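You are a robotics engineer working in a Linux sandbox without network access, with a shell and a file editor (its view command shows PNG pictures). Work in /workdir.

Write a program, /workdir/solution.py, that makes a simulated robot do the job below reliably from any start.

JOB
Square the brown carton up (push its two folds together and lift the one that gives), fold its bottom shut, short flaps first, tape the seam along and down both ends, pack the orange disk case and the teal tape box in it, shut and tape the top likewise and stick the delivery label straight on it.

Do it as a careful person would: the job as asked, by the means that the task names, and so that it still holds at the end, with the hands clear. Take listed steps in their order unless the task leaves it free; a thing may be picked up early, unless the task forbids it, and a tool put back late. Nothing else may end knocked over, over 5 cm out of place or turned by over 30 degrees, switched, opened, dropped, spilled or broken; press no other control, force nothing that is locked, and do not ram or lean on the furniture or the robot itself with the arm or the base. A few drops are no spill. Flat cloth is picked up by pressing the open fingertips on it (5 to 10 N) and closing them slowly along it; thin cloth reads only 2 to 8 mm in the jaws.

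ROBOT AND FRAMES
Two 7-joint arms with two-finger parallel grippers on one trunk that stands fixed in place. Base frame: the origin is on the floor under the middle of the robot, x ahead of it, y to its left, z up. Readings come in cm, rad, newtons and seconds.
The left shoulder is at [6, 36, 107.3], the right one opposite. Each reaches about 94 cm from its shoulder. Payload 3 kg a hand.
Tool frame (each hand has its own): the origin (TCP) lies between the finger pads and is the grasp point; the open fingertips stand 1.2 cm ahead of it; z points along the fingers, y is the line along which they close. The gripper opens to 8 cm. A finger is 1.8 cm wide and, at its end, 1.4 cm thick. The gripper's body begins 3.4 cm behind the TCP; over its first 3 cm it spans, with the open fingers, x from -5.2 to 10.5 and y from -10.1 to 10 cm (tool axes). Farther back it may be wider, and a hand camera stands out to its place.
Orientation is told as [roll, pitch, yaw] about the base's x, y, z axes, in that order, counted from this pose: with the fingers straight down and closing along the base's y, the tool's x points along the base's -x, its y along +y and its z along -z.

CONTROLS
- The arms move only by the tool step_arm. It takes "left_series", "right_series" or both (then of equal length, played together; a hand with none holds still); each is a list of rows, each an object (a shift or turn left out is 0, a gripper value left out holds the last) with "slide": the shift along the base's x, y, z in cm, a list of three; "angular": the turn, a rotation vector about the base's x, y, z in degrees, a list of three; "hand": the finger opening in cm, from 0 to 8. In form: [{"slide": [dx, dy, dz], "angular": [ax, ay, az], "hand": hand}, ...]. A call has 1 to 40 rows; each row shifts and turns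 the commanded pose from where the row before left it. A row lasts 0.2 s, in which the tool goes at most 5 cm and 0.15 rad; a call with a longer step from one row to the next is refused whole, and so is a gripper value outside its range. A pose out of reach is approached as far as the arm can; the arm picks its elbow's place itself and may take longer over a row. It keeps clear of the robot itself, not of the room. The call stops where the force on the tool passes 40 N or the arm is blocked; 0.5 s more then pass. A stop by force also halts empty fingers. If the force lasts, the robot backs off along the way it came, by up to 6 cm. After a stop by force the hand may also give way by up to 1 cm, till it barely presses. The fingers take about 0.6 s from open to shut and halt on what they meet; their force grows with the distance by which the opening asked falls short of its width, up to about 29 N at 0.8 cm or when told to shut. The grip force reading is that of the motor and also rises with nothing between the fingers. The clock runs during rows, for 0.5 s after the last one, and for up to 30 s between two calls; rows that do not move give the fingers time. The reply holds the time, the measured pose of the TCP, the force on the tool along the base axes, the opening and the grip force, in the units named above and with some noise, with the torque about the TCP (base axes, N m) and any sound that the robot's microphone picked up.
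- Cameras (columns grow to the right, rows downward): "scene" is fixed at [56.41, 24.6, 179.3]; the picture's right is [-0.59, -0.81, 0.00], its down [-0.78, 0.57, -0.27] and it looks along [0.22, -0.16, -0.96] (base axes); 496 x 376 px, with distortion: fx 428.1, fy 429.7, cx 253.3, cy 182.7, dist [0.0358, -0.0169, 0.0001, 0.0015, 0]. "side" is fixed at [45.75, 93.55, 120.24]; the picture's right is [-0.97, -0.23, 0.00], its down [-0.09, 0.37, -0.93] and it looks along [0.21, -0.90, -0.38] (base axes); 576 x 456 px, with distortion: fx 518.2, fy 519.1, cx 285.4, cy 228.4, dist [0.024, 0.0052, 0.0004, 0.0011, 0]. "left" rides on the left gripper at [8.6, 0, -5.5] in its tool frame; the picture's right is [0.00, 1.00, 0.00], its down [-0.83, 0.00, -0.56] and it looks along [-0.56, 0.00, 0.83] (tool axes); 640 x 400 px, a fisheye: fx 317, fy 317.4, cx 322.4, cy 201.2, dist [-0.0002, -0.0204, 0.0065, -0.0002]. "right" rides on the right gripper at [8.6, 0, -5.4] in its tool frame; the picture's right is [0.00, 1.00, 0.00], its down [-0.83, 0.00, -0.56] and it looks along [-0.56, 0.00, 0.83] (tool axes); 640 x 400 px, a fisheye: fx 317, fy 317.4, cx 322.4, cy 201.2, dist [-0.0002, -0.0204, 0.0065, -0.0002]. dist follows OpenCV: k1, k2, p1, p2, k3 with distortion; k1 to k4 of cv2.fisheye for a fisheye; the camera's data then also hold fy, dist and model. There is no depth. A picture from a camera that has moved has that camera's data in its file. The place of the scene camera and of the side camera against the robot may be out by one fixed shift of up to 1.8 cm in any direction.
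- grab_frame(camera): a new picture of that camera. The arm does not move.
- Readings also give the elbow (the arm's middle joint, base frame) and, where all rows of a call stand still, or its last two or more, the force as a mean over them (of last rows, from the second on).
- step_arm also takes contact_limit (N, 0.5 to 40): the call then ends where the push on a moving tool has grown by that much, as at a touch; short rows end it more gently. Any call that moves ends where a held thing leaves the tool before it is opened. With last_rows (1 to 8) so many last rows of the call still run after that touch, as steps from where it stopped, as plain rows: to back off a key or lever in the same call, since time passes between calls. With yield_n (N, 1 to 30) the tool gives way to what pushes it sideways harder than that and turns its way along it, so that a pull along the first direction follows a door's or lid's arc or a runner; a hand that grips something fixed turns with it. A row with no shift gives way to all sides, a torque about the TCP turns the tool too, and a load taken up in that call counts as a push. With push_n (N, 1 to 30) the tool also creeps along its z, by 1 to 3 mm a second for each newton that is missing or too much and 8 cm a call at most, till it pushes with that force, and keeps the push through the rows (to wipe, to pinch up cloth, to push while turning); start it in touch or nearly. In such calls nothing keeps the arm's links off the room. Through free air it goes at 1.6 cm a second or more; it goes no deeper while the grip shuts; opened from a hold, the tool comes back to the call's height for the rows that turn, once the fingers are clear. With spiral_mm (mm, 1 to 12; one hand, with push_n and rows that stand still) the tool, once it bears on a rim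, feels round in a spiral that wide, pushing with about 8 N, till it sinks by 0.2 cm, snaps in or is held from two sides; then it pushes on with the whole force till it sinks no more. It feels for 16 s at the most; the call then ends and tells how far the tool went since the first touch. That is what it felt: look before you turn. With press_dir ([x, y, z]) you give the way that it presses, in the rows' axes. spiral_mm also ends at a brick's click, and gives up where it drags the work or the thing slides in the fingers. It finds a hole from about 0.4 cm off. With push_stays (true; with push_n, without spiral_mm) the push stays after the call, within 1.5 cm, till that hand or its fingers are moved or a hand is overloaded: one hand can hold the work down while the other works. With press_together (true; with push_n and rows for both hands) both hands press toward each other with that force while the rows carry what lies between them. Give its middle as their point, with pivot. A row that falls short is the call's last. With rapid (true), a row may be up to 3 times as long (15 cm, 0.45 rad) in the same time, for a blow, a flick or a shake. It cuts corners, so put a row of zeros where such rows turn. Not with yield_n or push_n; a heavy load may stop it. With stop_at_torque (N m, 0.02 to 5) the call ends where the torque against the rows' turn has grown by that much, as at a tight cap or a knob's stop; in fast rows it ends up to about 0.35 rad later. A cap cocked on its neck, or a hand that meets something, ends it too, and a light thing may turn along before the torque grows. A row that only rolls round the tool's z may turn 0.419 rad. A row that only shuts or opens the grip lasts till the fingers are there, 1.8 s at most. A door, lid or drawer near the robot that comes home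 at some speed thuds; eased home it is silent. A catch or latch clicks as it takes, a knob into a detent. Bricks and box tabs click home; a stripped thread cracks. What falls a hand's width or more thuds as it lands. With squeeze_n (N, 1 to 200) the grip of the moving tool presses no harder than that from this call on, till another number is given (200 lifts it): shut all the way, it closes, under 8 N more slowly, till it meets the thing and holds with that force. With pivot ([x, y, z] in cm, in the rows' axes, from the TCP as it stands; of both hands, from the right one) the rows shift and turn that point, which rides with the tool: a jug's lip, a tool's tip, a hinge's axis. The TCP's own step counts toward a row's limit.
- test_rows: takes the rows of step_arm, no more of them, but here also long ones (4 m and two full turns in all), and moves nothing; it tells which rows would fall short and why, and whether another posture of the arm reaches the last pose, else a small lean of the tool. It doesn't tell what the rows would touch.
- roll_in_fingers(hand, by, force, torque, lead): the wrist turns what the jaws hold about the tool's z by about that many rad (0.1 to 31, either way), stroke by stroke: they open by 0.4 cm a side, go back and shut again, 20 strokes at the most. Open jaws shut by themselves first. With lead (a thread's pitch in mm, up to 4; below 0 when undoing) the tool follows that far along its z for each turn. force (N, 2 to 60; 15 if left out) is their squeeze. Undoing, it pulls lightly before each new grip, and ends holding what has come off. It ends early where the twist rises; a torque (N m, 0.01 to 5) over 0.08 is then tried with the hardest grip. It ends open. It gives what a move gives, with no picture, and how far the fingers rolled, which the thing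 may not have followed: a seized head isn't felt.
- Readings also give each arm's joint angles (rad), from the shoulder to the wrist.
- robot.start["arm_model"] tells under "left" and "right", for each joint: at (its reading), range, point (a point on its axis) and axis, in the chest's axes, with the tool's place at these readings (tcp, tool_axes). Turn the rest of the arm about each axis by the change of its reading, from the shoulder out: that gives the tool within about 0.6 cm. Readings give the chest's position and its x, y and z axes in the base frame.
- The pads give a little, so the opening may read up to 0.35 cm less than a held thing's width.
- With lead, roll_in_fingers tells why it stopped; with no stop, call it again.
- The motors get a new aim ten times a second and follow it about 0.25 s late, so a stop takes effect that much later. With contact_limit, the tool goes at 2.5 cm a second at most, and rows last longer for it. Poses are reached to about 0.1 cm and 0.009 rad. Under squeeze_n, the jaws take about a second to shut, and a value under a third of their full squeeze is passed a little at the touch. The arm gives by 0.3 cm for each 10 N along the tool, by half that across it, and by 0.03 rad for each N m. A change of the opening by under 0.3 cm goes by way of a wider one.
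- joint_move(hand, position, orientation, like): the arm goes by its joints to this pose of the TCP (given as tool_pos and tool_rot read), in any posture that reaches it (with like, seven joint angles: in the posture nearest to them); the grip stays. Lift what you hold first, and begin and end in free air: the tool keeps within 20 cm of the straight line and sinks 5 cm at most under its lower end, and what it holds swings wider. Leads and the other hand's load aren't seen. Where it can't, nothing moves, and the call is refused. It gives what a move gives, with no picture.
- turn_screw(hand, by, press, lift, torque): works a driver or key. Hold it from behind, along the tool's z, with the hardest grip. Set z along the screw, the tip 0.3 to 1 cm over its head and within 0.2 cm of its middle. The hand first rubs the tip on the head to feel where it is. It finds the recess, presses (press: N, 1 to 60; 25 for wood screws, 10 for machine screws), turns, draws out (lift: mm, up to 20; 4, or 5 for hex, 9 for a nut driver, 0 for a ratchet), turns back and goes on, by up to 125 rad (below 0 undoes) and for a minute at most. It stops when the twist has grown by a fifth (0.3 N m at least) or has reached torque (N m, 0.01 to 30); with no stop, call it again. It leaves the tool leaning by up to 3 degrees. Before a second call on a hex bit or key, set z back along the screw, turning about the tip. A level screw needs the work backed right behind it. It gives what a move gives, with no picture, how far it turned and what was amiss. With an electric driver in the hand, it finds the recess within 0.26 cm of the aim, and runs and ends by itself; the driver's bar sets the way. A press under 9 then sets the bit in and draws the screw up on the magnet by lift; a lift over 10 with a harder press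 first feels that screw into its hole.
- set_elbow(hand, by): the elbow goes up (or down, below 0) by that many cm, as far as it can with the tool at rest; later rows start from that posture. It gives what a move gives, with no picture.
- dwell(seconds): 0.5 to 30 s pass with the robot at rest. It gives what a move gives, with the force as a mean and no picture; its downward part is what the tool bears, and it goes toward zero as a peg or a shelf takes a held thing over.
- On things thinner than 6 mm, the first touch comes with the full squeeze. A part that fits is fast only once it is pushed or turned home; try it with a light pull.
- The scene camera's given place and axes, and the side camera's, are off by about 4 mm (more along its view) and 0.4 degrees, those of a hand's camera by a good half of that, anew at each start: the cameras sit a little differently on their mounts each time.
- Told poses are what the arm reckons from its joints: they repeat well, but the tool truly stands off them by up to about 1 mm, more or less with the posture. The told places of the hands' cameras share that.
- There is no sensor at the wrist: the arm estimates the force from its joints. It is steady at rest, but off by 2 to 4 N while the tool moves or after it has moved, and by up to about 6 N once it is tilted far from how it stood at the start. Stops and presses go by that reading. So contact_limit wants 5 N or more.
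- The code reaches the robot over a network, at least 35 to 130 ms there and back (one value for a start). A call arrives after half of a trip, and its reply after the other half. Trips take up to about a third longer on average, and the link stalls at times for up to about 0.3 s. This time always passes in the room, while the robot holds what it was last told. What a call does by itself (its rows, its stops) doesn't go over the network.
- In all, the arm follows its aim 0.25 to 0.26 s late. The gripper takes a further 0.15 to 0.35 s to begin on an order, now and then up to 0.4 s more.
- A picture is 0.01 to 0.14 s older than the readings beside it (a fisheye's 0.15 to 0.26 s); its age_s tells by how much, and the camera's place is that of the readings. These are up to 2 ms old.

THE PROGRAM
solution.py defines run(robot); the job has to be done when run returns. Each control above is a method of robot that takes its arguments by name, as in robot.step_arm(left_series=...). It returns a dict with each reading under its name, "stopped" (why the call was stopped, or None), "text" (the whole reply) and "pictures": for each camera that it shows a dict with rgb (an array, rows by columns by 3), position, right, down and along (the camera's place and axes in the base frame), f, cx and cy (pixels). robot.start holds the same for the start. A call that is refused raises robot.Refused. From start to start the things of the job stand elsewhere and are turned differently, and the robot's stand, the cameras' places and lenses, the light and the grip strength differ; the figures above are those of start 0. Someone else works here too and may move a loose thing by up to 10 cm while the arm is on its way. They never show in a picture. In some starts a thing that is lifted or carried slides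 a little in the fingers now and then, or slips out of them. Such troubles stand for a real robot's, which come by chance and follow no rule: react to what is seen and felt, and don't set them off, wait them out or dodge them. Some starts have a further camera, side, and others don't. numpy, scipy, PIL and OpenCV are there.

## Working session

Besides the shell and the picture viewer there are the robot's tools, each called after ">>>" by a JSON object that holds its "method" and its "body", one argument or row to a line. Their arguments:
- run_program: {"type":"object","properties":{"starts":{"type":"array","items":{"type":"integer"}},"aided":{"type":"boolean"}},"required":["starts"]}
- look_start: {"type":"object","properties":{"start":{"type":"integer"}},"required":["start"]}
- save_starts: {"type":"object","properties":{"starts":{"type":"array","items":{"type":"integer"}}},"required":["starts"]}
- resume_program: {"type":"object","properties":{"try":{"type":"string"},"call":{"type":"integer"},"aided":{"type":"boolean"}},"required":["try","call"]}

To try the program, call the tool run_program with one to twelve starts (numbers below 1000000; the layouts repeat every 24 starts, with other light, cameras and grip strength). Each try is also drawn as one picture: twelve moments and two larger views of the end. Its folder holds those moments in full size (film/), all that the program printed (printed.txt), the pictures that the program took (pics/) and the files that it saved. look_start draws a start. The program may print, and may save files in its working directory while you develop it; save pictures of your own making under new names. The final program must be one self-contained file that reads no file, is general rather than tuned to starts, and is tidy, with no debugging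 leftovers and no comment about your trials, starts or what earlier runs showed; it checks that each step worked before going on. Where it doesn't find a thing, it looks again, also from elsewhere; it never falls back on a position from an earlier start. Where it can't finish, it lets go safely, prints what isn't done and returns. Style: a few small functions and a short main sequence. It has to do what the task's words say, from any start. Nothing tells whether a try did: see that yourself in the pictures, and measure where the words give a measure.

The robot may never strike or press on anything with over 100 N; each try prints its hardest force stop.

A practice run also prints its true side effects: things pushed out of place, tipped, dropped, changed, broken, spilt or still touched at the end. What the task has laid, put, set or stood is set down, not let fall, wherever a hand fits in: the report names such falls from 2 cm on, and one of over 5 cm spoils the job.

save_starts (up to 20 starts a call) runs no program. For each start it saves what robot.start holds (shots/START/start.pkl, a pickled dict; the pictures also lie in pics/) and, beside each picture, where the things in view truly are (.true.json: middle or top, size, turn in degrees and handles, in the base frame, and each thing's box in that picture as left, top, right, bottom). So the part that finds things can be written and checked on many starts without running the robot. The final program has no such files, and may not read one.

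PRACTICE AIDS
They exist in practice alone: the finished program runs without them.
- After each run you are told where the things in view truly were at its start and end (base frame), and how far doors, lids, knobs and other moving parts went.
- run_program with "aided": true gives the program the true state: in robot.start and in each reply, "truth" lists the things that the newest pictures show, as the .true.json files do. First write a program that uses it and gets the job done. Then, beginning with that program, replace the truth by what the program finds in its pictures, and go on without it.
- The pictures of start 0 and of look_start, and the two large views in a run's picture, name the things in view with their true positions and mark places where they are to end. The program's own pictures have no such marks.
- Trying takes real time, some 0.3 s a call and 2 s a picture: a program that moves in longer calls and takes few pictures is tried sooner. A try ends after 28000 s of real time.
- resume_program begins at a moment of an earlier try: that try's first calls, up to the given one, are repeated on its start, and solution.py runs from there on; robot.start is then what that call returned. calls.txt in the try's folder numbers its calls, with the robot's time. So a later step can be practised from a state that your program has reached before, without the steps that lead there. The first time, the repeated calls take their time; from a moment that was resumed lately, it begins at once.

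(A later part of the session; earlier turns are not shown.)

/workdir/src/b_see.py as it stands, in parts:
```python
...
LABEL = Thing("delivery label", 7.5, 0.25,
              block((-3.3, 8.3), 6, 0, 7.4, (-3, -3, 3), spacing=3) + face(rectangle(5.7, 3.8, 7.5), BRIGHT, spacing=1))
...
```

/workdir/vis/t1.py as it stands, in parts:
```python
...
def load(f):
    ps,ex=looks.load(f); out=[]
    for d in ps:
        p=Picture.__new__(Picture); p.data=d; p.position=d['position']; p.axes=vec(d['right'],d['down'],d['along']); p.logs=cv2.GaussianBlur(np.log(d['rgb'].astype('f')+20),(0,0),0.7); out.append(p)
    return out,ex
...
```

```bash
cd /workdir && cat src/c_steps.py
```

```text
# ---------------------------------------------------------------- moving things about

def take(arms, side, thing, place, offset, axes, width, force):
    """Grip a thing at `offset` in its frame, after a last look from just above it."""
    def pose(height, opening=None):
        return place.pose(offset + Z * height, axes, opening)

    arms.move(side, pose(16, 8), pose(5))
    arms.settle(side)
    score, _, seen = match([Picture(arms, side)], thing, place, (12, 12, 0))
    if score < thing.least / 2 or not seen.near(place, 1.5, 10):
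        raise Failed(f"the {thing.name} has moved")
    arms.move(side, pose(0), step=0.5, contact_limit=10)
    if abs(arms.grip(side, force) - width) > 0.5:
        arms.release(side, 8)
        raise Failed(f"the fingers missed the {thing.name}")


def set_down(arms, side, point, axes, opening):
    """Lower what a hand holds till it touches, at about this pose of the hand, and let go."""
    arms.move(side, (point + 2.5 * Z, axes, None), step=2)
    arms.move(side, (point - 0.2 * Z, axes, None), step=0.4, contact_limit=8)
    arms.release(side, opening)
    arms.move(side, arms.shifted(side, Z * 3), arms.shifted(side, Z * 14), step=2)


def put_back(arms, side):
    """Set down what a hand holds where it was taken."""
    point, axes, _ = arms.taken_at[side]
    arms.move(side, (vec(min(point[0], 68), point[1], TABLE + 28), axes, None), (point + 12 * Z, axes, None), step=3, turn=6)
    set_down(arms, side, point, axes, min(arms.read(side, "opening") + 3.5, 8))


def back_off(arms):
    """After a mishap: lift both hands, and put back what they hold."""
    for side in (RIGHT, LEFT):
        with suppress(Failed):
            arms.move(side, arms.shifted(side, Z * np.clip(TABLE + 32 - arms.aim[side][0][2], 3, 14)), step=1.5)
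    for side in filter(arms.holds, NAMES):
        with suppress(Failed):
            put_back(arms, side)
    arms.taken_at.clear()


def slide(arms, thing, start, goal):
    """Press the fingertips on a thing and take it to the goal; there, small circles let it turn easily."""
    def pose(place, height):
        return place.pose(facing @ vec(-1, aside, height), facing @ hand(0, 0, 15), opening, TIP_CAMERA_SIDE)

    def circling(share):
        angle = 360 * circles * share
        return Place(goal.x + 1.5 * sin(angle), goal.y + 1.5 * (cos(angle) - 1), start.toward(goal, share).yaw)

    side, opening, aside, facing = (RIGHT, 8, -3, np.eye(3)) if thing is FLAT else (LEFT, 2.5, 0, rot(Z, -start.yaw))
    circles = round(abs(goal.yaw - start.yaw) / (10 if thing is FLAT else 20) + 0.3)
    make_room(arms, -side, goal)
    arms.move(side, pose(start, 14), pose(start, thing.height + 1.2))
    if not arms.move(side, pose(start, thing.height - 0.6), step=0.3, contact_limit=6):
        raise Failed("the fingertips met nothing")
    low = arms.aim[side][0][2] - pose(start, 0)[0][2] - 0.4
    way = [start, start, *map(circling, np.linspace(0, 1, 10 * circles + 2)), goal, goal]
    arms.move(side, *[pose(place, low) for place in way], step=1.2)
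    arms.move(side, pose(goal, 20))


def carry(arms, box, goal, half, rolls, heights):
    """Hug the carton between both hands, roll it away from the robot and set it down at the goal."""
    def pose(side, place, roll, height, gap, opening=None):
        dip = 15 - 35 * roll / 180
        axes = rot(Y, roll) @ hand(-90 * side, (dip - 90) * side)
        return place.pose(vec(0, side * (half + gap + 0.9 * abs(sin(dip))), height), axes, opening, TIP)

    (first, last), (take, put) = rolls, heights
    top = 18 if last != first else take + 1
    opening = 7 if first % 180 == 0 else 5
    arms.both(pose, (box, first, 30, 10, opening), (box, first, take + 7, 3), (box, first, take, 1.5))
    arms.both(pose, (box, first, take, -0.25), step=0.5)
    way = [(box.toward(goal, share), first + (last - first) * share, top, -0.25) for share in np.linspace(0, 1, 31)]
    arms.both(pose, *way, (goal, last, put + 1, -0.25), step=2)
    arms.both(pose, (goal, last, put - 0.05, -0.25), (goal, last, put, 1), step=0.4)
    arms.both(pose, (goal, last, put + 7, 4), (goal, last, 30, 10))


def turn_box(arms, box, goal):
    """Pinch the top of a long flap and turn the standing carton."""
    def pose(place, height, opening=None):
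        return place.pose(vec(0, -7.675, 22.8 + height), hand(180), opening)

    make_room(arms, LEFT, box)
    arms.move(RIGHT, pose(box, 10, 5), pose(box, 0))
    if arms.grip(RIGHT, 200) < 0.15:
        raise Failed("the fingers missed the flap")
    arms.move(RIGHT, pose(box, 2.5), step=0.6)
    arms.move(RIGHT, *[pose(box.toward(goal, share), 2.5) for share in np.linspace(0, 1, 16)])
    arms.move(RIGHT, pose(goal, 0), step=0.6)
    arms.release(RIGHT, 4)
    arms.move(RIGHT, pose(goal, 10))


# ---------------------------------------------------------------- folding

def square_up(arms, flat):
    """Push the two folds together, lift the right one and hold it far past square, as it springs back."""
    def pose(side, angle, gap, rise=0, opening=None):
        if side == LEFT:
            y = 18 + gap + np.interp(angle, [71, 110, 130], [0, 4.6, 17])
            z, tilt = np.interp(angle, [16, 50, 110, 130], [0.42, 0.75, 0.75, 16]), np.interp(angle, [16, 50], [11, 20])
        else:
            y, z, tilt = -3 - 15 * cos(angle) - gap, 0.42 + 15 * sin(angle), np.interp(angle, [45, 100], [15, 0])
        return flat.pose(vec(0, y, z + rise), hand(-90 * side, -tilt * side), opening, TIP_FAR_SIDE)

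    arms.both(pose, (2, 2, 20, 5), (2, 2, 1))
    arms.both(pose, (2, 1.5), (2, -0.65), step=0.4)
    arms.both(pose, (4, -0.65), (6, -0.65), (10, -0.65), (16, -0.6), step=0.4)
    arms.both(pose, *[(angle, -0.15) for angle in range(20, 136, 5)], step=2)
    arms.call("dwell", seconds=13)
    arms.move(RIGHT, *[pose(RIGHT, angle, 0, max(0, 10.5 - angle / 10)) for angle in range(130, 89, -5)], step=1.5)
    arms.move(RIGHT, arms.shifted(RIGHT, Z * 12))


def at_short_flap(box, hinge, side, inward, height, opening=8, aside=0):
    """The left hand serves the near or left flap, the right hand the other, each with its inner finger."""
    axes = hand(-90 * side, -25 * side, 0 if side == LEFT else 15)
    if box.yaw < -45:
        axes, aside = hand(90, 12), 0
    finger = TIP + Y * (opening / 2 + 0.7) * np.sign(axes[0, 1] * side)
    return box.pose(vec(side * (inward - 10.675), side * aside, hinge + height), axes, opening, finger)


def fold_short_flaps(arms, box, hinge, spread):
    """Fold both short flaps in, far past shut, so that they stay down."""
    def pose(side, *step):
        return at_short_flap(box, hinge, side, *step)

    outside, height = (-6.3, 4) if spread else (-3.5, 6)
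    arms.both(pose, (outside, 15, 0, 14), (outside, 12, 0), (outside, height, 0))
    arms.both(pose, (-2.3, 5.6), (-0.9, 6), (0.6, 5.8), (2, 5), (2.4, 3.3), (2.4, 0.5), (2.2, -3), (1.6, -3.6), step=0.7)
    arms.call("dwell", seconds=5)
    arms.both(pose, (2.2, -3), (2.4, 3), (2.4, 13), (2.4, 15, 8, 10), step=2)


def fold_long_flaps(arms, box, hinge, spread):
    """Fold both long flaps down onto the short ones."""
    def pose(side, angle, gap=0):
        tilt = np.interp(angle, [-45, 20], [60, 40])
        off = 0.175 + 0.9 * abs(cos(tilt + angle)) + gap
        y, z = 7.675 - 5.2 * sin(angle) + off * cos(angle), hinge + 5.2 * cos(angle) + off * sin(angle)
        return box.pose(vec(0, side * y, z), hand(-90 * side, -tilt * side), None, TIP)

    def beside(side, height):
        return box.pose(vec(0, side * 17, hinge + height), hand(-90 * side, -55 * side), 7, TIP)

    arms.both(beside, (14,), (4,))
    arms.both(pose, *[(angle,) for angle in range(-50 if spread else -20, 91, 10)], step=1.2)
    arms.both(pose, (70, 1), (45, 2), step=2)
    arms.both(beside, (13,))


def hold_shut(arms, box, hinge):
    """Shut the sprung long flaps with the left hand's two fingers, following their arcs, and hold them."""
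    def pose(height, opening):
        return box.pose(vec(-8.3, 0, hinge + height), hand(0, 0, 15), opening, TIP_CAMERA_SIDE)

    arms.move(LEFT, pose(14, 8), pose(5.5, 8))
    for angle in (45, 55, 67, 80):
        opening = 2 * (7.675 - 5.8 * sin(angle)) + 0.3 * cos(angle)
        arms.move(LEFT, pose(5.8 * cos(angle) + 0.2, opening), step=0.3)
    arms.move(LEFT, pose(-0.5, None), step=0.3)


def spread_flaps(arms, box):
    """Bend the top flaps outward so that a hand fits in."""
    def long(side, angle, rise=0, inward=0, opening=None):
        offset = vec(0, side * (7.5 + 5.3 * sin(angle) - inward), 9.9 + 5.3 * cos(angle) + rise)
        return box.pose(offset, hand(-90 * side, -20 * side), opening, TIP_CAMERA_SIDE)

    def short(side, *step):
        return at_short_flap(box, 9.5, side, *step)

    arms.both(long, (0, 9, 0, 7), (0, 4, 1.7), (0, 0, 1.7))
    arms.both(long, *[(angle,) for angle in range(0, 101, 10)], step=1.5)
    arms.both(long, (70, 2, 1), (45, 6, 1), (45, 12))
    arms.both(short, (2.2, 16, 8, 10), (2.2, 11), (2.2, 5.3))
    arms.both(short, (0, 5.3, 3.6), *[(0.9 - 5.3 * sin(a), 5.3 * cos(a), 3.6) for a in range(12, 53, 10)], step=1)
    arms.both(short, (-0.5, 6, 3.6), (0, 11, 3.6), (0, 15, 3.6, 18))


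# ---------------------------------------------------------------- taping

TAIL = 4.1


def run_tape(arms, box, top):
    """Roll the gun up the far end, along the seam and down the near end, and cut there."""
    def roll(*way, **options):
        return arms.move(RIGHT, *[roller(*step) for step in way], **options)

    def roller(x, z, lean, y=0):
        gun = rot(Y, 90 - lean) @ rot(X, 90)
        return box.pose(vec(x, y, top + z) - gun @ to_roller, gun @ hand())

    def on_flap(y, height):
        return box.pose(vec(0, y, top + height), hand(-90, -45), 8, TIP_CAMERA_SIDE)

    wall, to_roller = 12.1, vec(17.65, -3.5, -0.2)
    roll((wall + 1.5, 2, 0, -15), (wall + 1.5, -2, 0), (wall + 1, -TAIL, 0), step=3, turn=6)
    roll((wall - 1.5, -TAIL, 0), (wall - 2.4, -0.9, 0), step=0.5)
    arms.heard = ""
    roll((wall - 0.5, -0.9, 0), (11.8, 0.8, 0), (11.2, 1.7, 0), (10.2, 1.9, 0), step=0.6)
    if not roll((10.2, 0, 0), step=0.1, contact_limit=7):
        raise Failed("the roller did not meet the flaps")
    to_roller[0] += arms.aim[RIGHT][0][2] - roller(10.2, 1.25, 0)[0][2]
    roll((10.2, 0.9, 0), (4.5, 0.9, 0), step=0.6)
    arms.move(LEFT, arms.shifted(LEFT, Z * 2), arms.shifted(LEFT, Z * 4 + Y * 16, 8), on_flap(12, 5), on_flap(5.5, 2))
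    arms.move(LEFT, on_flap(5.5, -0.45), step=0.4)
    roll((0, 0.85, 10), (-7, 0.7, 25), (-10.4, 0.65, 30), step=0.8)
    roll((-11.3, 1.2, 35), (-13, 0.5, 55), (-13, -0.9, 68), step=0.8)
    roll((0.8 - wall, -0.9, 68), step=0.4)
    torn = "snap" in arms.heard
    roll((1 - wall, -TAIL, 68), step=0.4)
    arms.heard = ""
    for lean in (42, 36, 30, 24):
        roll((0.6 - wall, -TAIL, lean), step=0.4, turn=3)
        if "snap" in arms.heard:
            break
    roll((-wall - 3, -TAIL, lean), (-wall - 4, 8, 30), (-wall, 12, 10, -22), step=2.5)
    arms.move(LEFT, on_flap(5.5, 2), on_flap(14, 14), step=2)
    if torn:
        raise Failed("the tape tore on the way")


def tape_seam(arms, box, top, gun):
    take(arms, RIGHT, GUN, gun, vec(1, 0, 3.1), hand(), 2.2, 200)
    arms.move(RIGHT, arms.shifted(RIGHT, Z * 10), Place(box.x, box.y - 30).pose(Z * 30, hand()), step=3)
    hold_shut(arms, box, top - 0.2)
    run_tape(arms, box, top)
    put_back(arms, RIGHT)


# ---------------------------------------------------------------- packing and labelling

def put_in(arms, item, place, box, floor):
    """Set an item down in the middle of the carton, on what is `floor` high there."""
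    axes, grasp = hand(-90, 22), item.height - 0.1
    take(arms, LEFT, item, place, Z * grasp, axes, 5.5, 25)
    arms.move(LEFT, place.pose(Z * 21, axes), box.pose(vec(0, 1, 21), axes), box.pose(vec(0, 1, 17), axes))
    arms.move(LEFT, box.pose(vec(0, 1, floor + grasp + 0.1), axes), step=0.5, contact_limit=7)
    arms.release(LEFT, 7)
    arms.move(LEFT, box.pose(vec(0, 1, 14), axes), step=1.5)
    arms.move(LEFT, box.pose(vec(0, 1, 21), axes), box.pose(vec(-4, 10, 25), axes))


def peel_label(arms, side, label):
    """Pinch the end that stands out from the feeder and peel the label off."""
    def pose(x, height, opening=None):
        return label.pose(vec(x - 5.7, 0, 7.5 + height), hand(-90 * side, 0, 45), opening, TIP)

    arms.move(side, pose(-5, 18, 4.5), pose(-2, 1.1))
    arms.move(side, pose(2.3, 1.1), step=1)
    arms.grip(side, 200)
    arms.move(side, pose(2.3, 3), pose(1, 9), step=0.5)
    arms.move(side, pose(-4, 16))


def stick_label(arms, side, box):
    """Lay the label along one long flap, slip the finger out from under it and press it down all over."""
    def lay(x, height, opening=0):
        finger = TIP - Y * side * opening / 2
        return box.pose(vec(x - 5.7, 3.6 * side, 10 + height), hand(-90 * side, 0, 40), opening, finger)

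    def press(x, height, opening):
        return box.pose(vec(x, 3.6 * side, 10 + height), hand(), opening, TIP)

    arms.move(side, lay(2, 13), lay(2, 9))
    arms.move(side, lay(2, 1.2), step=0.5)
    arms.move(side, *[lay(2, 1.3, opening / 2) for opening in range(1, 7)], lay(-1.5, 1.4, 3), step=0.3)
    arms.move(side, lay(-3, 9, 3), press(0, 8, 4))
    for opening in (4, 1):
        for x in np.linspace(4.7, -4.7, 6):
            arms.move(side, press(x, 1, opening), press(x, 0.5, opening), step=2)
            arms.move(side, press(x, -0.35, opening), *[press(x, -0.35, opening)] * 2, press(x, 1, opening), step=0.3)
    arms.release(side, 8)
    arms.move(side, press(0, 15, 8))
```

```bash
cd /workdir && cat src/d_main.py src/z_dev.py; cat tmp/ed.py build.sh
```

```text
# ---------------------------------------------------------------- checking and trying again

TRIES = 3


@dataclass
class Scene:
    """The table's front edge, the spot for the work, the carton's state and place, and the other things' places."""
    edge: float
    work: Place
    state: Thing
    box: Place
    places: dict


def attempt(arms, action, *arguments):
    """Tell whether the action went through; if it did not, back off."""
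    try:
        action(arms, *arguments)
        return True
    except Failed as failure:
        print(f"{action.__name__}: {failure}")
        back_off(arms)
        return False


def locate(arms, scene, thing):
    _, scene.places[thing] = find(arms, (thing, scene.places[thing]))
    return scene.places[thing]


def reached(arms, scene, state, goal=None):
    """Look at the carton; tell whether it is now in that state, and at the goal if there is one."""
    scene.state, scene.box = find(arms, (state, goal or scene.box), (scene.state, scene.box))
    return scene.state is state and (goal is None or scene.box.near(goal, 2, 5))


def change(arms, scene, state, goal, action, *arguments):
    """Act on the carton until it is seen in that state, and at the goal if there is one."""
    for _ in range(TRIES):
        attempt(arms, action, scene.box, *arguments)
        if reached(arms, scene, state, goal):
            return
        if scene.state is state:
            return bring_to(arms, scene, goal)
    raise Failed(f"{action.__name__} did not work")


def bring_to(arms, scene, goal):
    """Move the carton, as it is, to the goal."""
    for _ in range(TRIES + 1):
        if scene.box.near(goal, 2, 5):
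            return
        if scene.state is BOTTOM_HALF:
            attempt(arms, turn_box, scene.box, goal)
        else:
            half, roll, height = (10.85, 90, 11.2) if scene.state is TUBE else (7.85, 180, 6)
            attempt(arms, carry, scene.box, goal, half, (roll, roll), (height, height))
        reached(arms, scene, scene.state, goal)
    raise Failed("the carton would not go to its place")


def lay_out(arms, scene, thing, goal):
    """Slide an item or the flat carton to the goal, and tell just where it lies."""
    for _ in range(TRIES + 3):
        place = locate(arms, scene, thing)
        place.yaw = goal.yaw + 30 + wrap(place.yaw - goal.yaw - 30, 180)
        if place.near(goal, 1.5, 4 if thing is FLAT else 10):
            return place
        if attempt(arms, slide, thing, place, goal):
            scene.places[thing] = goal
    raise Failed(f"the {thing.name} would not go to its place")


# ---------------------------------------------------------------- the job

def survey(arms):
    pictures = overview(arms)
    edge = table_edge(pictures[0])
    places = {thing: search(pictures, thing)[2] for thing in (FLAT, GUN, LABEL, CASE, TAPE_BOX)}
    _, places[GUN] = find(arms, (GUN, places[GUN]))
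    x = max(edge + 10, min(places[LABEL].x - 19, 65))
    return Scene(edge, Place(x, max(places[GUN].y + 30.5, 1.4 * (x - 70)), 3 * min(65 - x, 0)), FLAT, places[FLAT], places)


def square(arms, scene):
    """Put the items aside and the flat carton straight, then square it up."""
    places, work = scene.places, scene.work
    goal = Place(work.x, max(places[GUN].y + 35.5, work.y - 7.3))
    for item, aside in zip(sorted((CASE, TAPE_BOX), key=lambda item: places[item].x / 2 - places[item].y), (48.5, 38)):
        lay_out(arms, scene, item, Place(scene.edge + 8, goal.y + aside, 90))
    for _ in range(TRIES):
        attempt(arms, square_up, lay_out(arms, scene, FLAT, goal))
        scene.state, scene.box = find(arms, (TUBE, Place(goal.x, goal.y + 7.3)), (FLAT, goal))
        if scene.state is TUBE:
            return
    raise Failed("the carton fell flat again")


def fold_bottom(arms, scene):
    work = scene.work
    change(arms, scene, STOOD, Place(work.x, work.y, -90), carry, Place(work.x + 3.3, work.y), 10.85, (90, 180), (11.2, 12.4))
    change(arms, scene, BOTTOM_HALF, None, fold_short_flaps, 16.85, False)
    bring_to(arms, scene, work)
    change(arms, scene, BOTTOM_AJAR, None, fold_long_flaps, 17.2, False)


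def tape(arms, scene):
    shut = BOTTOM_SHUT if scene.state is BOTTOM_AJAR else TOP_SHUT
    for _ in range(TRIES):
        bring_to(arms, scene, scene.work)
        taped = attempt(arms, tape_seam, scene.box, shut.height, locate(arms, scene, GUN))
        if reached(arms, scene, shut) and taped and all(tape_runs_down(arms, scene.box, shut.height, side) for side in NAMES):
            return
    raise Failed("the seam is not taped from end to end")


def pack_item(arms, scene, item, floor):
    inside = packed(item, floor)
    for _ in range(TRIES):
        attempt(arms, put_in, item, locate(arms, scene, item), scene.box, floor)
        reached(arms, scene, SPREAD)
        if match(look(arms, SPREAD, scene.box), inside, scene.box, (4, 3, 45))[0] > inside.least:
            return
    raise Failed(f"the {item.name} is not in the carton")


def pack(arms, scene):
    change(arms, scene, OPEN, scene.work, carry, scene.work, 7.85, (0, 180), (11.6, 5.95))
    change(arms, scene, SPREAD, None, spread_flaps)
    pack_item(arms, scene, CASE, 0.35)
    pack_item(arms, scene, TAPE_BOX, 0.35 + CASE.height)


def fold_top(arms, scene):
    change(arms, scene, TOP_HALF, None, fold_short_flaps, 9.45, True)
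    change(arms, scene, TOP_AJAR, None, fold_long_flaps, 9.8, True)


def label(arms, scene):
    for _ in range(TRIES):
        wrist = locate(arms, scene, LABEL).point(-18 * X)
        side, clearance = (LEFT, 12) if wrist[1] > 0 else (RIGHT, 19)
        if scene.box.y > wrist[1] - clearance:
            reached(arms, scene, TOP_SHUT)
            bring_to(arms, scene, Place(scene.work.x, min(wrist[1] - clearance, scene.box.y - 2) - 1.5))
            locate(arms, scene, LABEL)
        make_room(arms, -side, scene.box)
        if attempt(arms, peel_label, side, scene.places[LABEL]):
            attempt(arms, stick_label, side, scene.box)
        reached(arms, scene, TOP_SHUT)
        score, _, place = match(look(arms, TOP_SHUT, scene.box), STUCK_LABEL, scene.box, (6, 6, 45))
        if score > STUCK_LABEL.least:
            if abs(place.yaw - scene.box.yaw) > 8:
                raise Failed("the label sits askew")
            return
    raise Failed("the label is not on the carton")


STEPS = {"square the carton up": square, "fold the bottom shut": fold_bottom, "tape the bottom": tape,
         "pack the case and the tape box": pack, "fold the top shut": fold_top, "tape the top": tape,
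         "stick the label on": label}


def run(robot):
    arms, to_do = Arms(robot), list(STEPS)
    try:
        scene = survey(arms)
        for words, step in STEPS.items():
            step(arms, scene)
            to_do.remove(words)
    except (Failed, robot.Refused) as failure:
        print(f"Stopped: {failure}. Not done: {', '.join(to_do)}.")
        back_off(arms)


# ================================================================ DEV
import pickle, sys, traceback
KEY={id(v):k for k,v in list(globals().items()) if isinstance(v,Thing)}
L_,W_,TH=21.0,15.0,0.35
def tdict(t):
    t=t or []
    if isinstance(t,dict): t=t.get('things',t)
    return {x['name']:x for x in t}
def fit_truth(T,th0):
    th=None
    for k,sg in (('left',0),('right',0),('back',1)):
        t=T.get(f'brown carton {k} wall')
        if t: th=180-t['now'] if sg else t['now']
    known=th is not None
    if th is None: th=th0
    d=vec(cos(th),0,sin(th)); m=vec(sin(th),0,-cos(th))
    P={'front':(vec(0,0,0),-Z,L_),'right':(vec(L_/2,0,0)+d*W_/2,m,W_),'back':(d*W_,Z,L_),'left':(vec(-L_/2,0,0)+d*W_/2,-m,W_)}; a=[];bb=[];fl={}
    if 'brown carton' in T: a.append(vec(0,0,-TH/2)); bb.append(T['brown carton']['centre'])
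    for k,(c,m,wd) in P.items():
        t=T.get(f'brown carton {k} wall')
        if t: a.append(c+m*TH/2); bb.append(t['centre'])
        for e,sg in (('bottom',-1),('top',1)):
            t=T.get(f'brown carton {k} {e} flap')
            if t:
                hp=c+m*TH/2+Y*sg*(4.8 if wd==L_ else 4.4); fl[k,e]=t['now']
                a+= [hp,hp+3.8*(Y*sg*cos(t['now'])-m*sin(t['now']))]; bb+=[t['pivot'],t['centre']]
    a=np.array(a);bb=np.array(bb,float); assert len(a)>=4
    R=Rotation.align_vectors(bb-bb.mean(0),a-a.mean(0))[0].as_matrix()
    return bb.mean(0)-R@a.mean(0)+R@(P['back'][0]/2),R,th if known else np.nan,fl
PICS=[]; COUNT=[0]
def from_truth(T,thing,guess):
    t=T.get('red tape gun' if thing is GUN else thing.name)
    if thing.name=='carton':
        mid,C,th,fl=fit_truth(T,2 if thing is FLAT else 90); yaw=np.degrees(np.arctan2(C[1,0],C[0,0]))
        if thing in (FLAT,TUBE): yaw=np.degrees(np.arctan2(C[1,1],C[0,1]))
        yaw=guess.yaw+wrap(yaw-guess.yaw,180)
        note=f"z {mid[2]-75:.2f} th {th:.1f} "+' '.join(f"{k[0].replace('back','K')[0]}{k[1][0]}={v:.0f}" for k,v in sorted(fl.items(),key=lambda q:q[0][::-1]) if abs(v)>1.5)
        return Place(mid[0],mid[1],yaw),note
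    x,y,z=t['centre']; note=f"z {z-75:.1f}"
    if thing is GUN: return Place(*Place(x,y,t['yaw']).point(vec(-4.6,-1.3,0))[:2],t['yaw']),note
    if thing is LABEL: return Place(x,y,t['yaw']+90),note
    return Place(x,y,guess.yaw+wrap(t['yaw']-guess.yaw,180)),note
def fmt(p): return f'{p.x:.1f} {p.y:.1f} {p.yaw:.0f}'
_init=Picture.__init__
def init(s,arms,side):
    _init(s,arms,side); s.T=tdict(arms.readings.get('truth')); s.cam=NAMES[side]; s.arms=arms; s.tool=arms.measured(side); PICS[:]=[s]
Picture.__init__=init
_match=match; LAST=[None,None]
def match(pics,thing,guess,spans):
    score,_,place=_match(pics,thing,guess,spans); T={}; arms=pics[0].arms; true=None; note=''
    new=LAST[0] is not pics
    if new:
        for p in pics: T.update(p.T)
        if T and thing.name=='carton' and spans[0]<20: T.update(tdict(arms.call('grab_frame',camera='scene').get('truth')))
        LAST[:]=pics,T; COUNT[0]+=1
    T=LAST[1]; key=KEY.get(id(thing),'IN')
    if T:
        try: true,note=from_truth(T,LABEL if thing is STUCK_LABEL else thing,place)
        except Exception: note='no truth'
    if thing is STUCK_LABEL and true: true.yaw=wrap(true.yaw,180)
    err=f"e {place.x-true.x:.1f} {place.y-true.y:.1f} {place.yaw-true.yaw:.0f}" if true else ''
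    if new:
        print(f"{COUNT[0]} #{CALLS[0]} {key} {fmt(place)} s{score:.2f} {err} {note}",file=LOOKS,flush=True)
        pickle.dump(([{**p.data,'position':p.position,'told':p.data['position'],'cam':p.cam,'tool':p.tool,'rgb':cv2.imencode('.png',p.data['rgb'])[1]} for p in pics],
            dict(T=T,guess=vars(guess),true=true and vars(true),found=vars(place),score=score,note=note,key=key)),open(f"look{COUNT[0]:02d}_{key}.pkl",'wb'))
    else: print(f"      {key} {fmt(place)} s{score:.2f} {err if spans[0]>20 else ''}",file=LOOKS,flush=True)
    return score,thing,place
LOOKS=open('looks.txt','w')
CALLS=[0]; LOG=open('moves.txt','w')
_call=Arms.call
def call(s,name,**k):
    r=_call(s,name,**k); CALLS[0]+=1
    if name!='grab_frame':
        f=sys._getframe(1)
        while f.f_code.co_name in('follow','move','both','grip','release','roll','settle'): f=f.f_back
        L=s.readings
        print(f"#{CALLS[0]} {f.f_code.co_name}:{f.f_lineno} t{L['time_s']}",*[f"| {h[0]} p{L[h+'_tool_pos']} F{L[h+'_contact_force']} o{L[h+'_opening']} g{L[h+'_grip_force']:.0f}".replace(', ',' ') for h in ('left','right')],r.get('heard') or '',(r['stopped'] or '')[:110],file=LOG,flush=True)
        open('texts.txt','a').write(f"#{CALLS[0]} {r['text']}\n")
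        if 'out of reach' in r['text']: print('   REACH',f.f_code.co_name,f.f_lineno,[l[:170] for l in r['text'].split(chr(10)) if 'out of reach' in l])
    return r
Arms.call=call
_back=back_off
def back_off(arms):
    e=sys.exc_info()
    if e[2]: print('   at',f'#{CALLS[0]}',[f'{f.name}:{f.lineno}' for f in traceback.extract_tb(e[2])][1:-1])
    _back(arms)
def state(arms,tag,thing=None,cams=('scene','side')):
    T={}
    for c in cams:
        try: T.update(tdict(arms.call('grab_frame',camera=c).get('truth')))
        except arms.robot.Refused: pass
    try: p,note=from_truth(T,thing or TOP_SHUT,Place(0,0))
    except Exception: p,note=Place(0,0),'no truth'
    print(tag,f'#{CALLS[0]}',f'{p.x:.2f} {p.y:.2f} {p.yaw:.1f}',note,'FL',arms.read(LEFT,'contact_force'),'FR',arms.read(RIGHT,'contact_force'),flush=True)
    return p
_trd=tape_runs_down; ENDS=[0]
def tape_runs_down(arms,box,top,side):
    r=_trd(arms,box,top,side); p=PICS[-1]; ENDS[0]+=1; print('   tail',side,r,file=LOOKS,flush=True)
    pickle.dump(([{**p.data,'position':p.position,'told':p.data['position'],'cam':p.cam,'tool':p.tool,'rgb':cv2.imencode('.png',p.data['rgb'])[1]}],dict(found=vars(box),top=top)),open(f"ends{ENDS[0]}.pkl",'wb'))
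    return r
def sub(f,a,b):
    f='/workdir/src/'+{'a':'a_base','b':'b_see','c':'c_steps','d':'d_main','z':'z_dev'}.get(f,f)+'.py'
    s=open(f).read(); assert s.count(a)==1,(f,a,s.count(a)); open(f,'w').write(s.replace(a,b))
import re
def repl(f,name,new):
    f='/workdir/src/'+{'a':'a_base','b':'b_see','c':'c_steps','d':'d_main','z':'z_dev'}[f]+'.py'; s=open(f).read()
    m=re.search(rf'^def {name}\(.*?(?=^\n\n\S|\Z)',s,re.S|re.M); new=new.lstrip('\n')
    open(f,'w').write(s[:m.start()]+new+s[m.end()+(0 if new else 2):])
cat src/a_base.py src/b_see.py src/c_steps.py src/d_main.py src/z_dev.py $1 > solution.py
```

```bash
cd /workdir && ls runs | tail -12; ls runs/*041* | head -60; ls ex
```

```text
037_start14
038_start14
039_start14
040_start0
040_start18
040_start6
040_start7
041_start0
041_start11
041_start18
041_start3
041_start6
runs/041_start0:
calls.txt
ends1.pkl
ends2.pkl
ends3.pkl
ends4.pkl
film
film.png
look01_FLAT.pkl
look02_GUN.pkl
look03_TAPE_BOX.pkl
look04_TAPE_BOX.pkl
look05_CASE.pkl
look06_CASE.pkl
look07_FLAT.pkl
look08_FLAT.pkl
look09_TUBE.pkl
look10_STOOD.pkl
look11_BOTTOM_HALF.pkl
look12_BOTTOM_HALF.pkl
look13_BOTTOM_AJAR.pkl
look14_GUN.pkl
look15_GUN.pkl
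look16_BOTTOM_SHUT.pkl
look17_OPEN.pkl
look18_SPREAD.pkl
look19_CASE.pkl
look20_CASE.pkl
look21_SPREAD.pkl
look22_IN.pkl
look23_TAPE_BOX.pkl
look24_TAPE_BOX.pkl
look25_SPREAD.pkl
look26_IN.pkl
look27_TOP_HALF.pkl
look28_TOP_AJAR.pkl
look29_GUN.pkl
look30_GUN.pkl
look31_TOP_SHUT.pkl
look32_LABEL.pkl
look33_TOP_SHUT.pkl
look34_STUCK_LABEL.pkl
looks.txt
moves.txt
pics
printed.txt
solution.py
texts.txt

runs/041_start11:
calls.txt
ends1.pkl
ends2.pkl
ends3.pkl
ends4.pkl
film
film.png
look01_FLAT.pkl
look02_GUN.pkl
look03_CASE.pkl
r1.py
r2.py
sq.py
t1.py
```

```bash
cd /workdir && grep -n -E "peel_label|stick_label" runs/041_start11/moves.txt | cut -c1-200 | head -24; echo; grep -n -E "peel_label|stick_label" runs/041_start0/moves.txt | cut -c1-200 | head -14; echo;  grep -n -E "peel_label|stick_label" runs/041_start18/moves.txt | cut -c1-200 | head -14; tail -5 runs/041_start11/looks.txt; tail -5 runs/041_start0/looks.txt; tail -5 runs/041_start18/looks.txt
```

```text
233:#305 peel_label:699 t704.3 | l p[74.41 9.52 84.39] F[-1.0 0.5 -0.7] o4.51 g0 | r p[51.87 -41.74 108.91] F[0.6 0.5 0.6] o7.98 g0  
234:#306 peel_label:700 t705.9 | l p[78.19 11.35 84.42] F[-4.1 -0.6 -1.7] o4.51 g0 | r p[51.88 -41.75 108.9] F[0.4 -0.7 0.6] o7.98 g0  
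235:#307 peel_label:701 t707.3 | l p[78.23 11.36 84.42] F[-2.0 0.6 -1.6] o0.53 g30 | r p[51.88 -41.74 108.91] F[-0.7 -1.2 1.0] o7.98 g0  
236:#308 peel_label:702 t711.4 | l p[77.08 10.84 92.32] F[-1.2 0.4 -2.4] o0.53 g30 | r p[51.87 -41.74 108.91] F[-1.6 -1.0 0.9] o7.98 g0  
237:#309 peel_label:703 t712.6 | l p[72.62 8.8 99.26] F[-1.5 0.8 -1.6] o0.53 g30 | r p[51.9 -41.74 108.9] F[-2.1 -0.5 1.6] o7.98 g0  
238:#310 stick_label:715 t714.8 | l p[57.94 -5.98 94.86] F[-1.9 0.4 -1.1] o0.53 g30 | r p[51.87 -41.75 108.9] F[-0.5 -0.8 -0.2] o7.98 g0  
239:#311 stick_label:716 t718.6 | l p[57.96 -5.94 87.0] F[-1.0 -0.7 0.5] o0.55 g30 | r p[51.87 -41.74 108.91] F[0.1 -1.0 0.8] o7.98 g0  
240:#312 stick_label:717 t723.0 | l p[55.64 -5.99 88.23] F[-0.3 -0.3 -0.9] o2.86 g0 | r p[51.88 -41.74 108.91] F[0.6 0.3 -1.0] o7.98 g0  
241:#313 stick_label:718 t727.0 | l p[62.37 -6.12 94.18] F[-1.1 0.2 1.2] o3.97 g0 | r p[51.87 -41.74 108.91] F[0.8 1.0 -0.4] o7.98 g0  
242:#314 stick_label:721 t728.9 | l p[67.12 -6.12 86.81] F[-1.5 -0.2 5.2] o4.12 g5 | r p[51.87 -41.76 108.91] F[0.2 1.0 0.1] o7.98 g0  
243:#315 stick_label:722 t731.5 | l p[67.09 -6.09 87.17] F[0.7 0.8 0.7] o4.03 g2 | r p[51.87 -41.74 108.91] F[0.5 0.1 1.0] o7.98 g0  
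244:#316 stick_label:721 t732.5 | l p[65.19 -6.15 86.78] F[-0.7 -0.2 3.8] o4.03 g2 | r p[51.87 -41.73 108.91] F[0.0 -0.7 1.1] o7.98 g0  
245:#317 stick_label:722 t735.2 | l p[65.16 -6.06 87.18] F[0.2 0.9 1.0] o3.99 g0 | r p[51.88 -41.75 108.91] F[0.2 0.0 0.7] o7.98 g0  
246:#318 stick_label:721 t736.4 | l p[63.29 -6.12 86.74] F[0.5 -0.8 4.0] o4.01 g2 | r p[51.88 -41.74 108.9] F[0.3 -0.1 0.7] o7.98 g0  
247:#319 stick_label:722 t739.0 | l p[63.37 -6.1 87.25] F[-1.2 1.4 0.3] o3.97 g0 | r p[51.87 -41.74 108.91] F[-0.3 -0.8 1.5] o7.98 g0  
248:#320 stick_label:721 t740.0 | l p[61.47 -6.09 86.79] F[-0.8 0.4 3.9] o4.01 g2 | r p[51.87 -41.74 108.91] F[-0.1 -0.6 2.2] o7.98 g0  
249:#321 stick_label:722 t742.7 | l p[61.47 -6.02 87.26] F[-0.3 1.7 1.1] o3.97 g0 | r p[51.88 -41.75 108.91] F[-0.6 0.1 2.7] o7.98 g0  
250:#322 stick_label:721 t743.7 | l p[59.58 -6.01 86.82] F[1.0 0.1 4.3] o4.01 g2 | r p[51.86 -41.75 108.91] F[0.0 -0.7 2.4] o7.98 g0  
251:#323 stick_label:722 t746.3 | l p[59.52 -6.0 87.2] F[-0.1 1.1 0.2] o3.97 g1 | r p[51.87 -41.74 108.91] F[-0.5 -1.1 1.6] o7.98 g0  
252:#324 stick_label:721 t747.4 | l p[57.69 -6.02 86.78] F[-0.3 0.3 4.3] o4.01 g2 | r p[51.87 -41.74 108.91] F[0.0 -0.4 1.7] o7.98 g0  
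253:#325 stick_label:722 t750.0 | l p[57.66 -5.99 87.21] F[-0.1 1.4 0.0] o3.97 g0 | r p[51.87 -41.74 108.91] F[0.9 -0.3 1.4] o7.98 g0  
254:#326 stick_label:721 t751.8 | l p[67.13 -6.12 86.73] F[-1.9 0.4 2.1] o1.87 g28 | r p[51.87 -41.75 108.91] F[1.6 -0.9 0.8] o7.98 g0  
255:#327 stick_label:722 t754.5 | l p[67.11 -6.14 87.18] F[-0.8 0.1 -1.2] o1.87 g28 | r p[51.88 -41.75 108.91] F[2.3 -0.3 1.1] o7.98 g0  
256:#328 stick_label:721 t755.5 | l p[65.17 -6.16 86.75] F[-0.2 0.4 1.1] o1.87 g28 | r p[51.88 -41.75 108.9] F[1.7 0.4 0.2] o7.98 g0  

234:#306 peel_label:699 t665.7 | l p[80.95 30.14 84.39] F[-1.6 -3.7 0.2] o4.48 g0 | r p[52.1 -29.93 108.92] F[0.1 0.5 -1.0] o8.02 g0  
235:#307 peel_label:700 t667.3 | l p[85.08 29.23 84.5] F[-2.7 -0.8 -1.8] o4.52 g1 | r p[52.08 -29.93 108.93] F[-0.4 -0.3 -1.4] o8.02 g0  
236:#308 peel_label:701 t669.6 | l p[85.5 29.14 84.87] F[9.3 -6.1 7.6] o0.08 g29 | r p[52.1 -29.94 108.92] F[-0.5 1.0 -0.7] o8.02 g0  
237:#309 peel_label:702 t674.3 | l p[83.93 29.43 92.33] F[-1.3 -2.8 -1.2] o0.04 g28 | r p[52.09 -29.92 108.93] F[-1.1 0.2 -3.0] o8.02 g0  
238:#310 peel_label:703 t675.5 | l p[79.07 30.52 99.17] F[2.2 -2.5 -1.7] o0.04 g28 | r p[52.1 -29.94 108.9] F[-0.9 0.2 -2.0] o8.02 g0  
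239:#311 stick_label:715 t678.0 | l p[61.34 5.73 94.83] F[1.2 -1.9 -1.0] o0.04 g28 | r p[52.08 -29.96 108.9] F[0.1 0.6 -1.4] o8.02 g0  
240:#312 stick_label:716 t681.8 | l p[61.31 5.67 87.64] F[-2.6 -1.1 15.0] o0.04 g28 | r p[52.04 -29.96 108.94] F[-0.4 -0.2 -0.8] o8.02 g0  
241:#313 stick_label:717 t686.1 | l p[59.0 5.71 88.21] F[1.9 -3.2 -1.7] o2.96 g0 | r p[52.06 -29.95 108.93] F[0.1 -0.4 -2.5] o8.02 g0  
242:#314 stick_label:718 t690.1 | l p[65.78 5.88 94.16] F[-0.6 -1.2 1.7] o3.99 g0 | r p[52.08 -29.96 108.94] F[-0.2 -0.4 -1.5] o8.02 g0  
243:#315 stick_label:721 t691.9 | l p[70.53 5.94 86.63] F[0.6 -3.0 0.9] o3.99 g0 | r p[52.09 -29.96 108.93] F[-0.2 -0.4 -1.8] o8.02 g0  
244:#316 stick_label:722 t694.4 | l p[70.47 5.93 87.19] F[1.6 0.0 0.8] o3.99 g0 | r p[52.08 -29.96 108.93] F[0.3 -0.2 -1.8] o8.02 g0  
245:#317 stick_label:721 t695.4 | l p[68.61 5.9 86.65] F[-1.2 0.7 1.3] o3.99 g0 | r p[52.08 -29.96 108.93] F[-0.2 -0.5 -1.9] o8.02 g0  
246:#318 stick_label:722 t697.9 | l p[68.6 5.89 87.16] F[-0.3 0.8 -0.3] o3.99 g0 | r p[52.09 -29.96 108.93] F[0.4 -1.4 -1.3] o8.02 g0  
247:#319 stick_label:721 t698.9 | l p[66.68 5.85 86.63] F[-0.2 1.3 1.3] o3.99 g0 | r p[52.08 -29.97 108.92] F[0.9 0.4 -2.5] o8.02 g0  

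245:#324 peel_label:699 t739.4 | l p[83.09 5.59 84.44] F[2.4 -0.6 -2.4] o4.46 g0 | r p[51.97 -42.51 108.98] F[0.6 1.0 1.5] o7.98 g0  
246:#325 peel_label:700 t741.0 | l p[87.2 6.61 84.48] F[1.1 -1.9 -1.1] o4.49 g0 | r p[51.94 -42.52 108.99] F[0.1 2.2 1.0] o7.98 g0  
247:#326 peel_label:701 t742.5 | l p[87.53 6.72 85.11] F[8.2 0.1 8.3] o0.05 g38 | r p[51.94 -42.51 108.99] F[-0.2 -0.3 1.2] o7.98 g0  
248:#327 peel_label:702 t746.5 | l p[85.95 6.3 92.43] F[2.5 -1.0 -1.9] o0.02 g38 | r p[51.95 -42.51 108.98] F[-0.2 -0.4 1.3] o7.98 g0  
249:#328 peel_label:703 t747.7 | l p[81.1 5.18 99.27] F[2.0 -0.8 -2.0] o0.02 g38 | r p[51.96 -42.51 108.97] F[-0.9 0.7 2.9] o7.98 g0  
250:#329 stick_label:715 t749.9 | l p[62.7 -6.76 94.94] F[1.9 -1.0 -0.9] o0.02 g38 | r p[51.94 -42.51 108.98] F[1.0 0.6 1.6] o7.98 g0  
251:#330 stick_label:716 t753.7 | l p[62.57 -6.89 87.93] F[-5.2 2.3 16.2] o0.02 g38 | r p[51.9 -42.5 109.01] F[1.3 0.3 -0.2] o7.98 g0  
252:#331 stick_label:717 t758.2 | l p[60.39 -6.77 88.3] F[2.7 -1.4 -0.8] o2.97 g0 | r p[51.95 -42.51 108.98] F[0.1 0.6 -0.2] o7.98 g0  
253:#332 stick_label:718 t762.2 | l p[67.01 -6.86 94.25] F[0.4 -1.9 -0.7] o3.96 g0 | r p[51.94 -42.52 108.99] F[1.3 0.0 -0.9] o7.98 g0  
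254:#333 stick_label:721 t764.0 | l p[71.83 -6.8 86.68] F[0.1 -0.6 -2.6] o3.96 g0 | r p[51.96 -42.5 108.98] F[0.8 -1.0 0.1] o7.98 g0  
255:#334 stick_label:722 t766.7 | l p[71.8 -6.84 87.19] F[1.4 -1.7 -2.3] o3.96 g0 | r p[51.95 -42.51 108.98] F[1.2 -1.3 -0.3] o7.98 g0  
256:#335 stick_label:721 t767.7 | l p[69.9 -6.8 86.75] F[0.9 -1.2 -0.8] o3.96 g0 | r p[51.94 -42.52 108.98] F[0.3 -1.1 0.8] o7.98 g0  
257:#336 stick_label:722 t770.3 | l p[69.97 -6.79 87.23] F[1.3 -1.8 -0.9] o3.96 g0 | r p[51.95 -42.51 108.98] F[-0.4 -1.1 0.4] o7.98 g0  
258:#337 stick_label:721 t771.4 | l p[68.06 -6.82 86.76] F[0.3 -0.5 -0.2] o3.96 g0 | r p[51.95 -42.51 108.98] F[1.2 0.8 0.4] o7.98 g0  
   tail -1 True
32 #303 LABEL 82.0 13.2 26 s0.61 e -0.2 0.0 -0 z 7.5
33 #344 TOP_SHUT 62.3 -9.6 -0 s0.50 e -0.2 -0.0 0 z 5.01 th 87.4 Kb=90 fb=90 lb=90 Kt=90 ft=90 lt=99 rt=98
      TOP_SHUT 62.3 -9.6 -0 s0.50 
34 #348 STUCK_LABEL 57.3 -5.7 -4 s0.20 e 4.3 -10.5 -40 z 32.1
   tail -1 True
32 #304 LABEL 89.3 28.2 -12 s0.63 e -0.2 0.0 1 z 7.5
33 #345 TOP_SHUT 66.4 2.2 -0 s0.53 e -0.2 -0.1 0 z 5.00 th 87.4 Kb=90 fb=90 lb=94 rb=93 Kt=90 ft=90 lt=98 rt=99
      TOP_SHUT 66.4 2.2 -0 s0.53 
34 #349 STUCK_LABEL 66.0 5.8 -0 s0.35 e -0.2 0.1 -0 z 10.0
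      TOP_SHUT 67.2 -10.5 0 s0.54 
35 #322 LABEL 91.3 7.6 14 s0.62 e -0.1 0.0 0 z 7.5
36 #363 TOP_SHUT 68.1 -10.6 -0 s0.57 e -0.1 -0.2 0 z 5.00 th 87.4 Kb=90 fb=90 lb=90 rb=94 Kt=90 ft=90 lt=100 rt=97
      TOP_SHUT 68.1 -10.6 -0 s0.57 
37 #367 STUCK_LABEL 68.2 -7.0 -0 s0.38 e 0.1 -0.0 -0 z 10.0
```

```bash
cd /workdir && python3 - <<'E'
import pickle,glob
for s in (0,11,18):
    for f in sorted(glob.glob(f'runs/041_start{s}/look*LABEL.pkl')):
        p,d=pickle.load(open(f,'rb'))
        print(f, d['found'])
        for k,v in d['T'].items():
            if 'label' in k or 'feeder' in k: print('   ',k,{a:b for a,b in v.items() if a not in('name','box')})
E
ls runs/041_start11/film; ls runs/041_start11/pics | tail
```

```text
runs/041_start0/look32_LABEL.pkl {'x': np.float64(89.28), 'y': np.float64(28.23), 'yaw': np.float64(-12.361371624435964)}
    delivery label {'centre': [89.5, 28.2, 82.5], 'size': [7.6, 11.4, 0.0], 'yaw': -103.0, 'tilt': 0, 'foot_top_z': [82.4, 82.6]}
    label feeder {'centre': [92.0, 27.6, 78.7], 'size': [12.0, 11.8, 7.5], 'yaw': -103.0, 'tilt': 0, 'foot_top_z': [75.0, 82.5]}
runs/041_start0/look34_STUCK_LABEL.pkl {'x': np.float64(66.03), 'y': np.float64(5.760000000000003), 'yaw': np.float64(-0.1580090108178137)}
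    delivery label {'centre': [66.2, 5.7, 85.0], 'size': [7.6, 11.4, 0.0], 'yaw': -90.0, 'tilt': 0, 'foot_top_z': [84.9, 85.0]}
runs/041_start11/look32_LABEL.pkl {'x': np.float64(82.03), 'y': np.float64(13.249999999999998), 'yaw': np.float64(25.777267842425704)}
    delivery label {'centre': [82.2, 13.2, 82.5], 'size': [7.6, 11.4, 0.0], 'yaw': -64.0, 'tilt': 0, 'foot_top_z': [82.4, 82.6]}
    label feeder {'centre': [84.5, 14.3, 78.7], 'size': [12.0, 11.8, 7.5], 'yaw': -64.0, 'tilt': 0, 'foot_top_z': [75.0, 82.5]}
runs/041_start11/look34_STUCK_LABEL.pkl {'x': np.float64(57.309999999999995), 'y': np.float64(-5.707999999999999), 'yaw': np.float64(-3.9252283933164707)}
    delivery label {'centre': [53.0, 4.8, 107.1], 'size': [7.6, 11.4, 0.0], 'yaw': -54.0, 'tilt': 19, 'foot_top_z': [105.3, 108.9]}
runs/041_start18/look32_LABEL.pkl {'x': np.float64(91.33999999999999), 'y': np.float64(7.6), 'yaw': np.float64(14.353251412259768)}
    delivery label {'centre': [91.4, 7.6, 82.5], 'size': [7.6, 11.4, 0.0], 'yaw': -76.0, 'tilt': 0, 'foot_top_z': [82.4, 82.6]}
    label feeder {'centre': [93.9, 8.2, 78.7], 'size': [12.0, 11.8, 7.5], 'yaw': -76.0, 'tilt': 0, 'foot_top_z': [75.0, 82.5]}
runs/041_start18/look35_LABEL.pkl {'x': np.float64(91.33999999999999), 'y': np.float64(7.6), 'yaw': np.float64(14.001743214408508)}
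    delivery label {'centre': [91.4, 7.6, 82.5], 'size': [7.6, 11.4, 0.0], 'yaw': -76.0, 'tilt': 0, 'foot_top_z': [82.4, 82.6]}
    label feeder {'centre': [93.9, 8.2, 78.7], 'size': [12.0, 11.8, 7.5], 'yaw': -76.0, 'tilt': 0, 'foot_top_z': [75.0, 82.5]}
runs/041_start18/look37_STUCK_LABEL.pkl {'x': np.float64(68.15000000000019), 'y': np.float64(-7.04219138201017), 'yaw': np.float64(-0.2650932415768847)}
    delivery label {'centre': [68.1, -7.0, 85.0], 'size': [7.6, 11.4, 0.0], 'yaw': -90.0, 'tilt': 0, 'foot_top_z': [84.9, 85.0]}
00_0s.png
01_58s.png
02_96s.png
03_126s.png
04_182s.png
05_235s.png
06_357s.png
07_454s.png
08_541s.png
09_627s.png
10_704s.png
11_786s.png
383_left.json
383_left.png
384_right.json
384_right.png
385_scene.json
385_scene.png
388_left.json
388_left.png
389_right.json
389_right.png
```

```bash
cd /workdir && sed -n 300,312p runs/041_start11/calls.txt | cut -c1-160; ls runs/041_start11/pics | grep -c side;  ls runs/041_start0/pics | grep -c side; ls runs/041_start18/pics | grep -c side; python3 -c "
from PIL import Image
im=Image.open('runs/041_start11/film/10_704s.png'); print(im.size)"; cat ex/r2.py; grep -n "^#30[5-9]" -A14 runs/041_start11/texts.txt | cut -c1-260 | sed -n 1,60p
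```

```text
300 693.9 s step_arm
301 696.7 s step_arm
302 697.8 s dwell
303 697.9 s grab_frame
304 699.5 s step_arm
305 704.3 s step_arm
306 705.9 s step_arm
307 707.3 s step_arm
308 711.4 s step_arm
309 712.6 s step_arm
310 714.8 s step_arm
311 718.6 s step_arm
312 723.0 s step_arm
2
2
2
(640, 400)
def job(arms):
    gun=Place(71.05,-40.5,2); label=Place(89.9,17.3,1); items={CASE:Place(59,29.5),TAPE_BOX:Place(60,41)}; work=Place(65,-10); box=Place(65.08,-10.1,0)
    take_gun(arms, gun)
    hold_shut(arms, box, 17.2)
    run_tape(arms, box, 17.4)
    put_gun(arms, gun)
    box=find(arms, SHUT_TALL, box)
    carry(arms, box, work, 7.85, (0, 180), (11.6, 5.95))
    box = pack(arms, find(arms, OPEN, work), items)
    box = shut_and_tape(arms, box, gun, SHUT, spread=True)
    apply_label(arms, box, label)
4788:#305 time_s: 704.3
4789-left_tool_pos: [74.41, 9.52, 84.39]
4790-left_tool_rot: [0.784, 0.002, -1.12]
4791-left_contact_force: [-1.0, 0.5, -0.7]
4792-left_wrist_torque: [-0.06, -0.2, 0.3]
4793-left_opening: 4.51
4794-left_grip_force: 0.1
4795-left_joint angles: [0.014, 0.834, 0.529, 1.655, -1.632, 0.852, 0.44]
4796-left_elbow: [34.09, 31.5, 123.3]
4797-right_tool_pos: [51.87, -41.74, 108.91]
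4798-right_tool_rot: [-0.002, -0.002, -0.003]
4799-right_contact_force: [0.6, 0.5, 0.6]
4800-right_wrist_torque: [-0.07, 0.13, -0.15]
4801-right_opening: 7.98
4802-right_grip_force: 0.0
--
4808:#306 time_s: 705.9
4809-left_tool_pos: [78.19, 11.35, 84.42]
4810-left_tool_rot: [0.782, 0.002, -1.12]
4811-left_contact_force: [-4.1, -0.6, -1.7]
4812-left_wrist_torque: [-0.06, -0.61, 0.11]
4813-left_opening: 4.51
4814-left_grip_force: 0.1
4815-left_joint angles: [0.002, 0.899, 0.508, 1.536, -1.611, 0.822, 0.351]
4816-left_elbow: [35.21, 31.91, 121.31]
4817-right_tool_pos: [51.88, -41.75, 108.9]
4818-right_tool_rot: [-0.002, -0.002, -0.003]
4819-right_contact_force: [0.4, -0.7, 0.6]
4820-right_wrist_torque: [0.01, 0.02, 0.05]
4821-right_opening: 7.98
4822-right_grip_force: 0.0
--
4828:#307 time_s: 707.3
4829-left_tool_pos: [78.23, 11.36, 84.42]
4830-left_tool_rot: [0.78, 0.002, -1.124]
4831-left_contact_force: [-2.0, 0.6, -1.6]
4832-left_mean force: [-3.02, 0.14, -1.63]
4833-left_wrist_torque: [-0.01, -0.31, 0.2]
4834-left_opening: 0.53
4835-left_grip_force: 30.0
4836-left_joint angles: [0.0, 0.901, 0.508, 1.534, -1.611, 0.819, 0.347]
4837-left_elbow: [35.22, 32.02, 121.31]
4838-right_tool_pos: [51.88, -41.74, 108.91]
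4839-right_tool_rot: [-0.002, -0.002, -0.003]
4840-right_contact_force: [-0.7, -1.2, 1.0]
4841-right_mean force: [-0.27, -0.8, 0.54]
4842-right_wrist_torque: [0.0, -0.06, -0.08]
--
4850:#308 time_s: 711.4
4851-left_tool_pos: [77.08, 10.84, 92.32]
4852-left_tool_rot: [0.78, 0.002, -1.122]
4853-left_contact_force: [-1.2, 0.4, -2.4]
4854-left_wrist_torque: [0.13, -0.36, 0.16]
4855-left_opening: 0.53
4856-left_grip_force: 30.0
4857-left_joint angles: [-0.052, 0.744, 0.586, 1.623, -1.504, 0.86, 0.26]
4858-left_elbow: [32.58, 32.79, 125.9]
4859-right_tool_pos: [51.87, -41.74, 108.91]
4860-right_tool_rot: [-0.002, -0.002, -0.003]
4861-right_contact_force: [-1.6, -1.0, 0.9]
```

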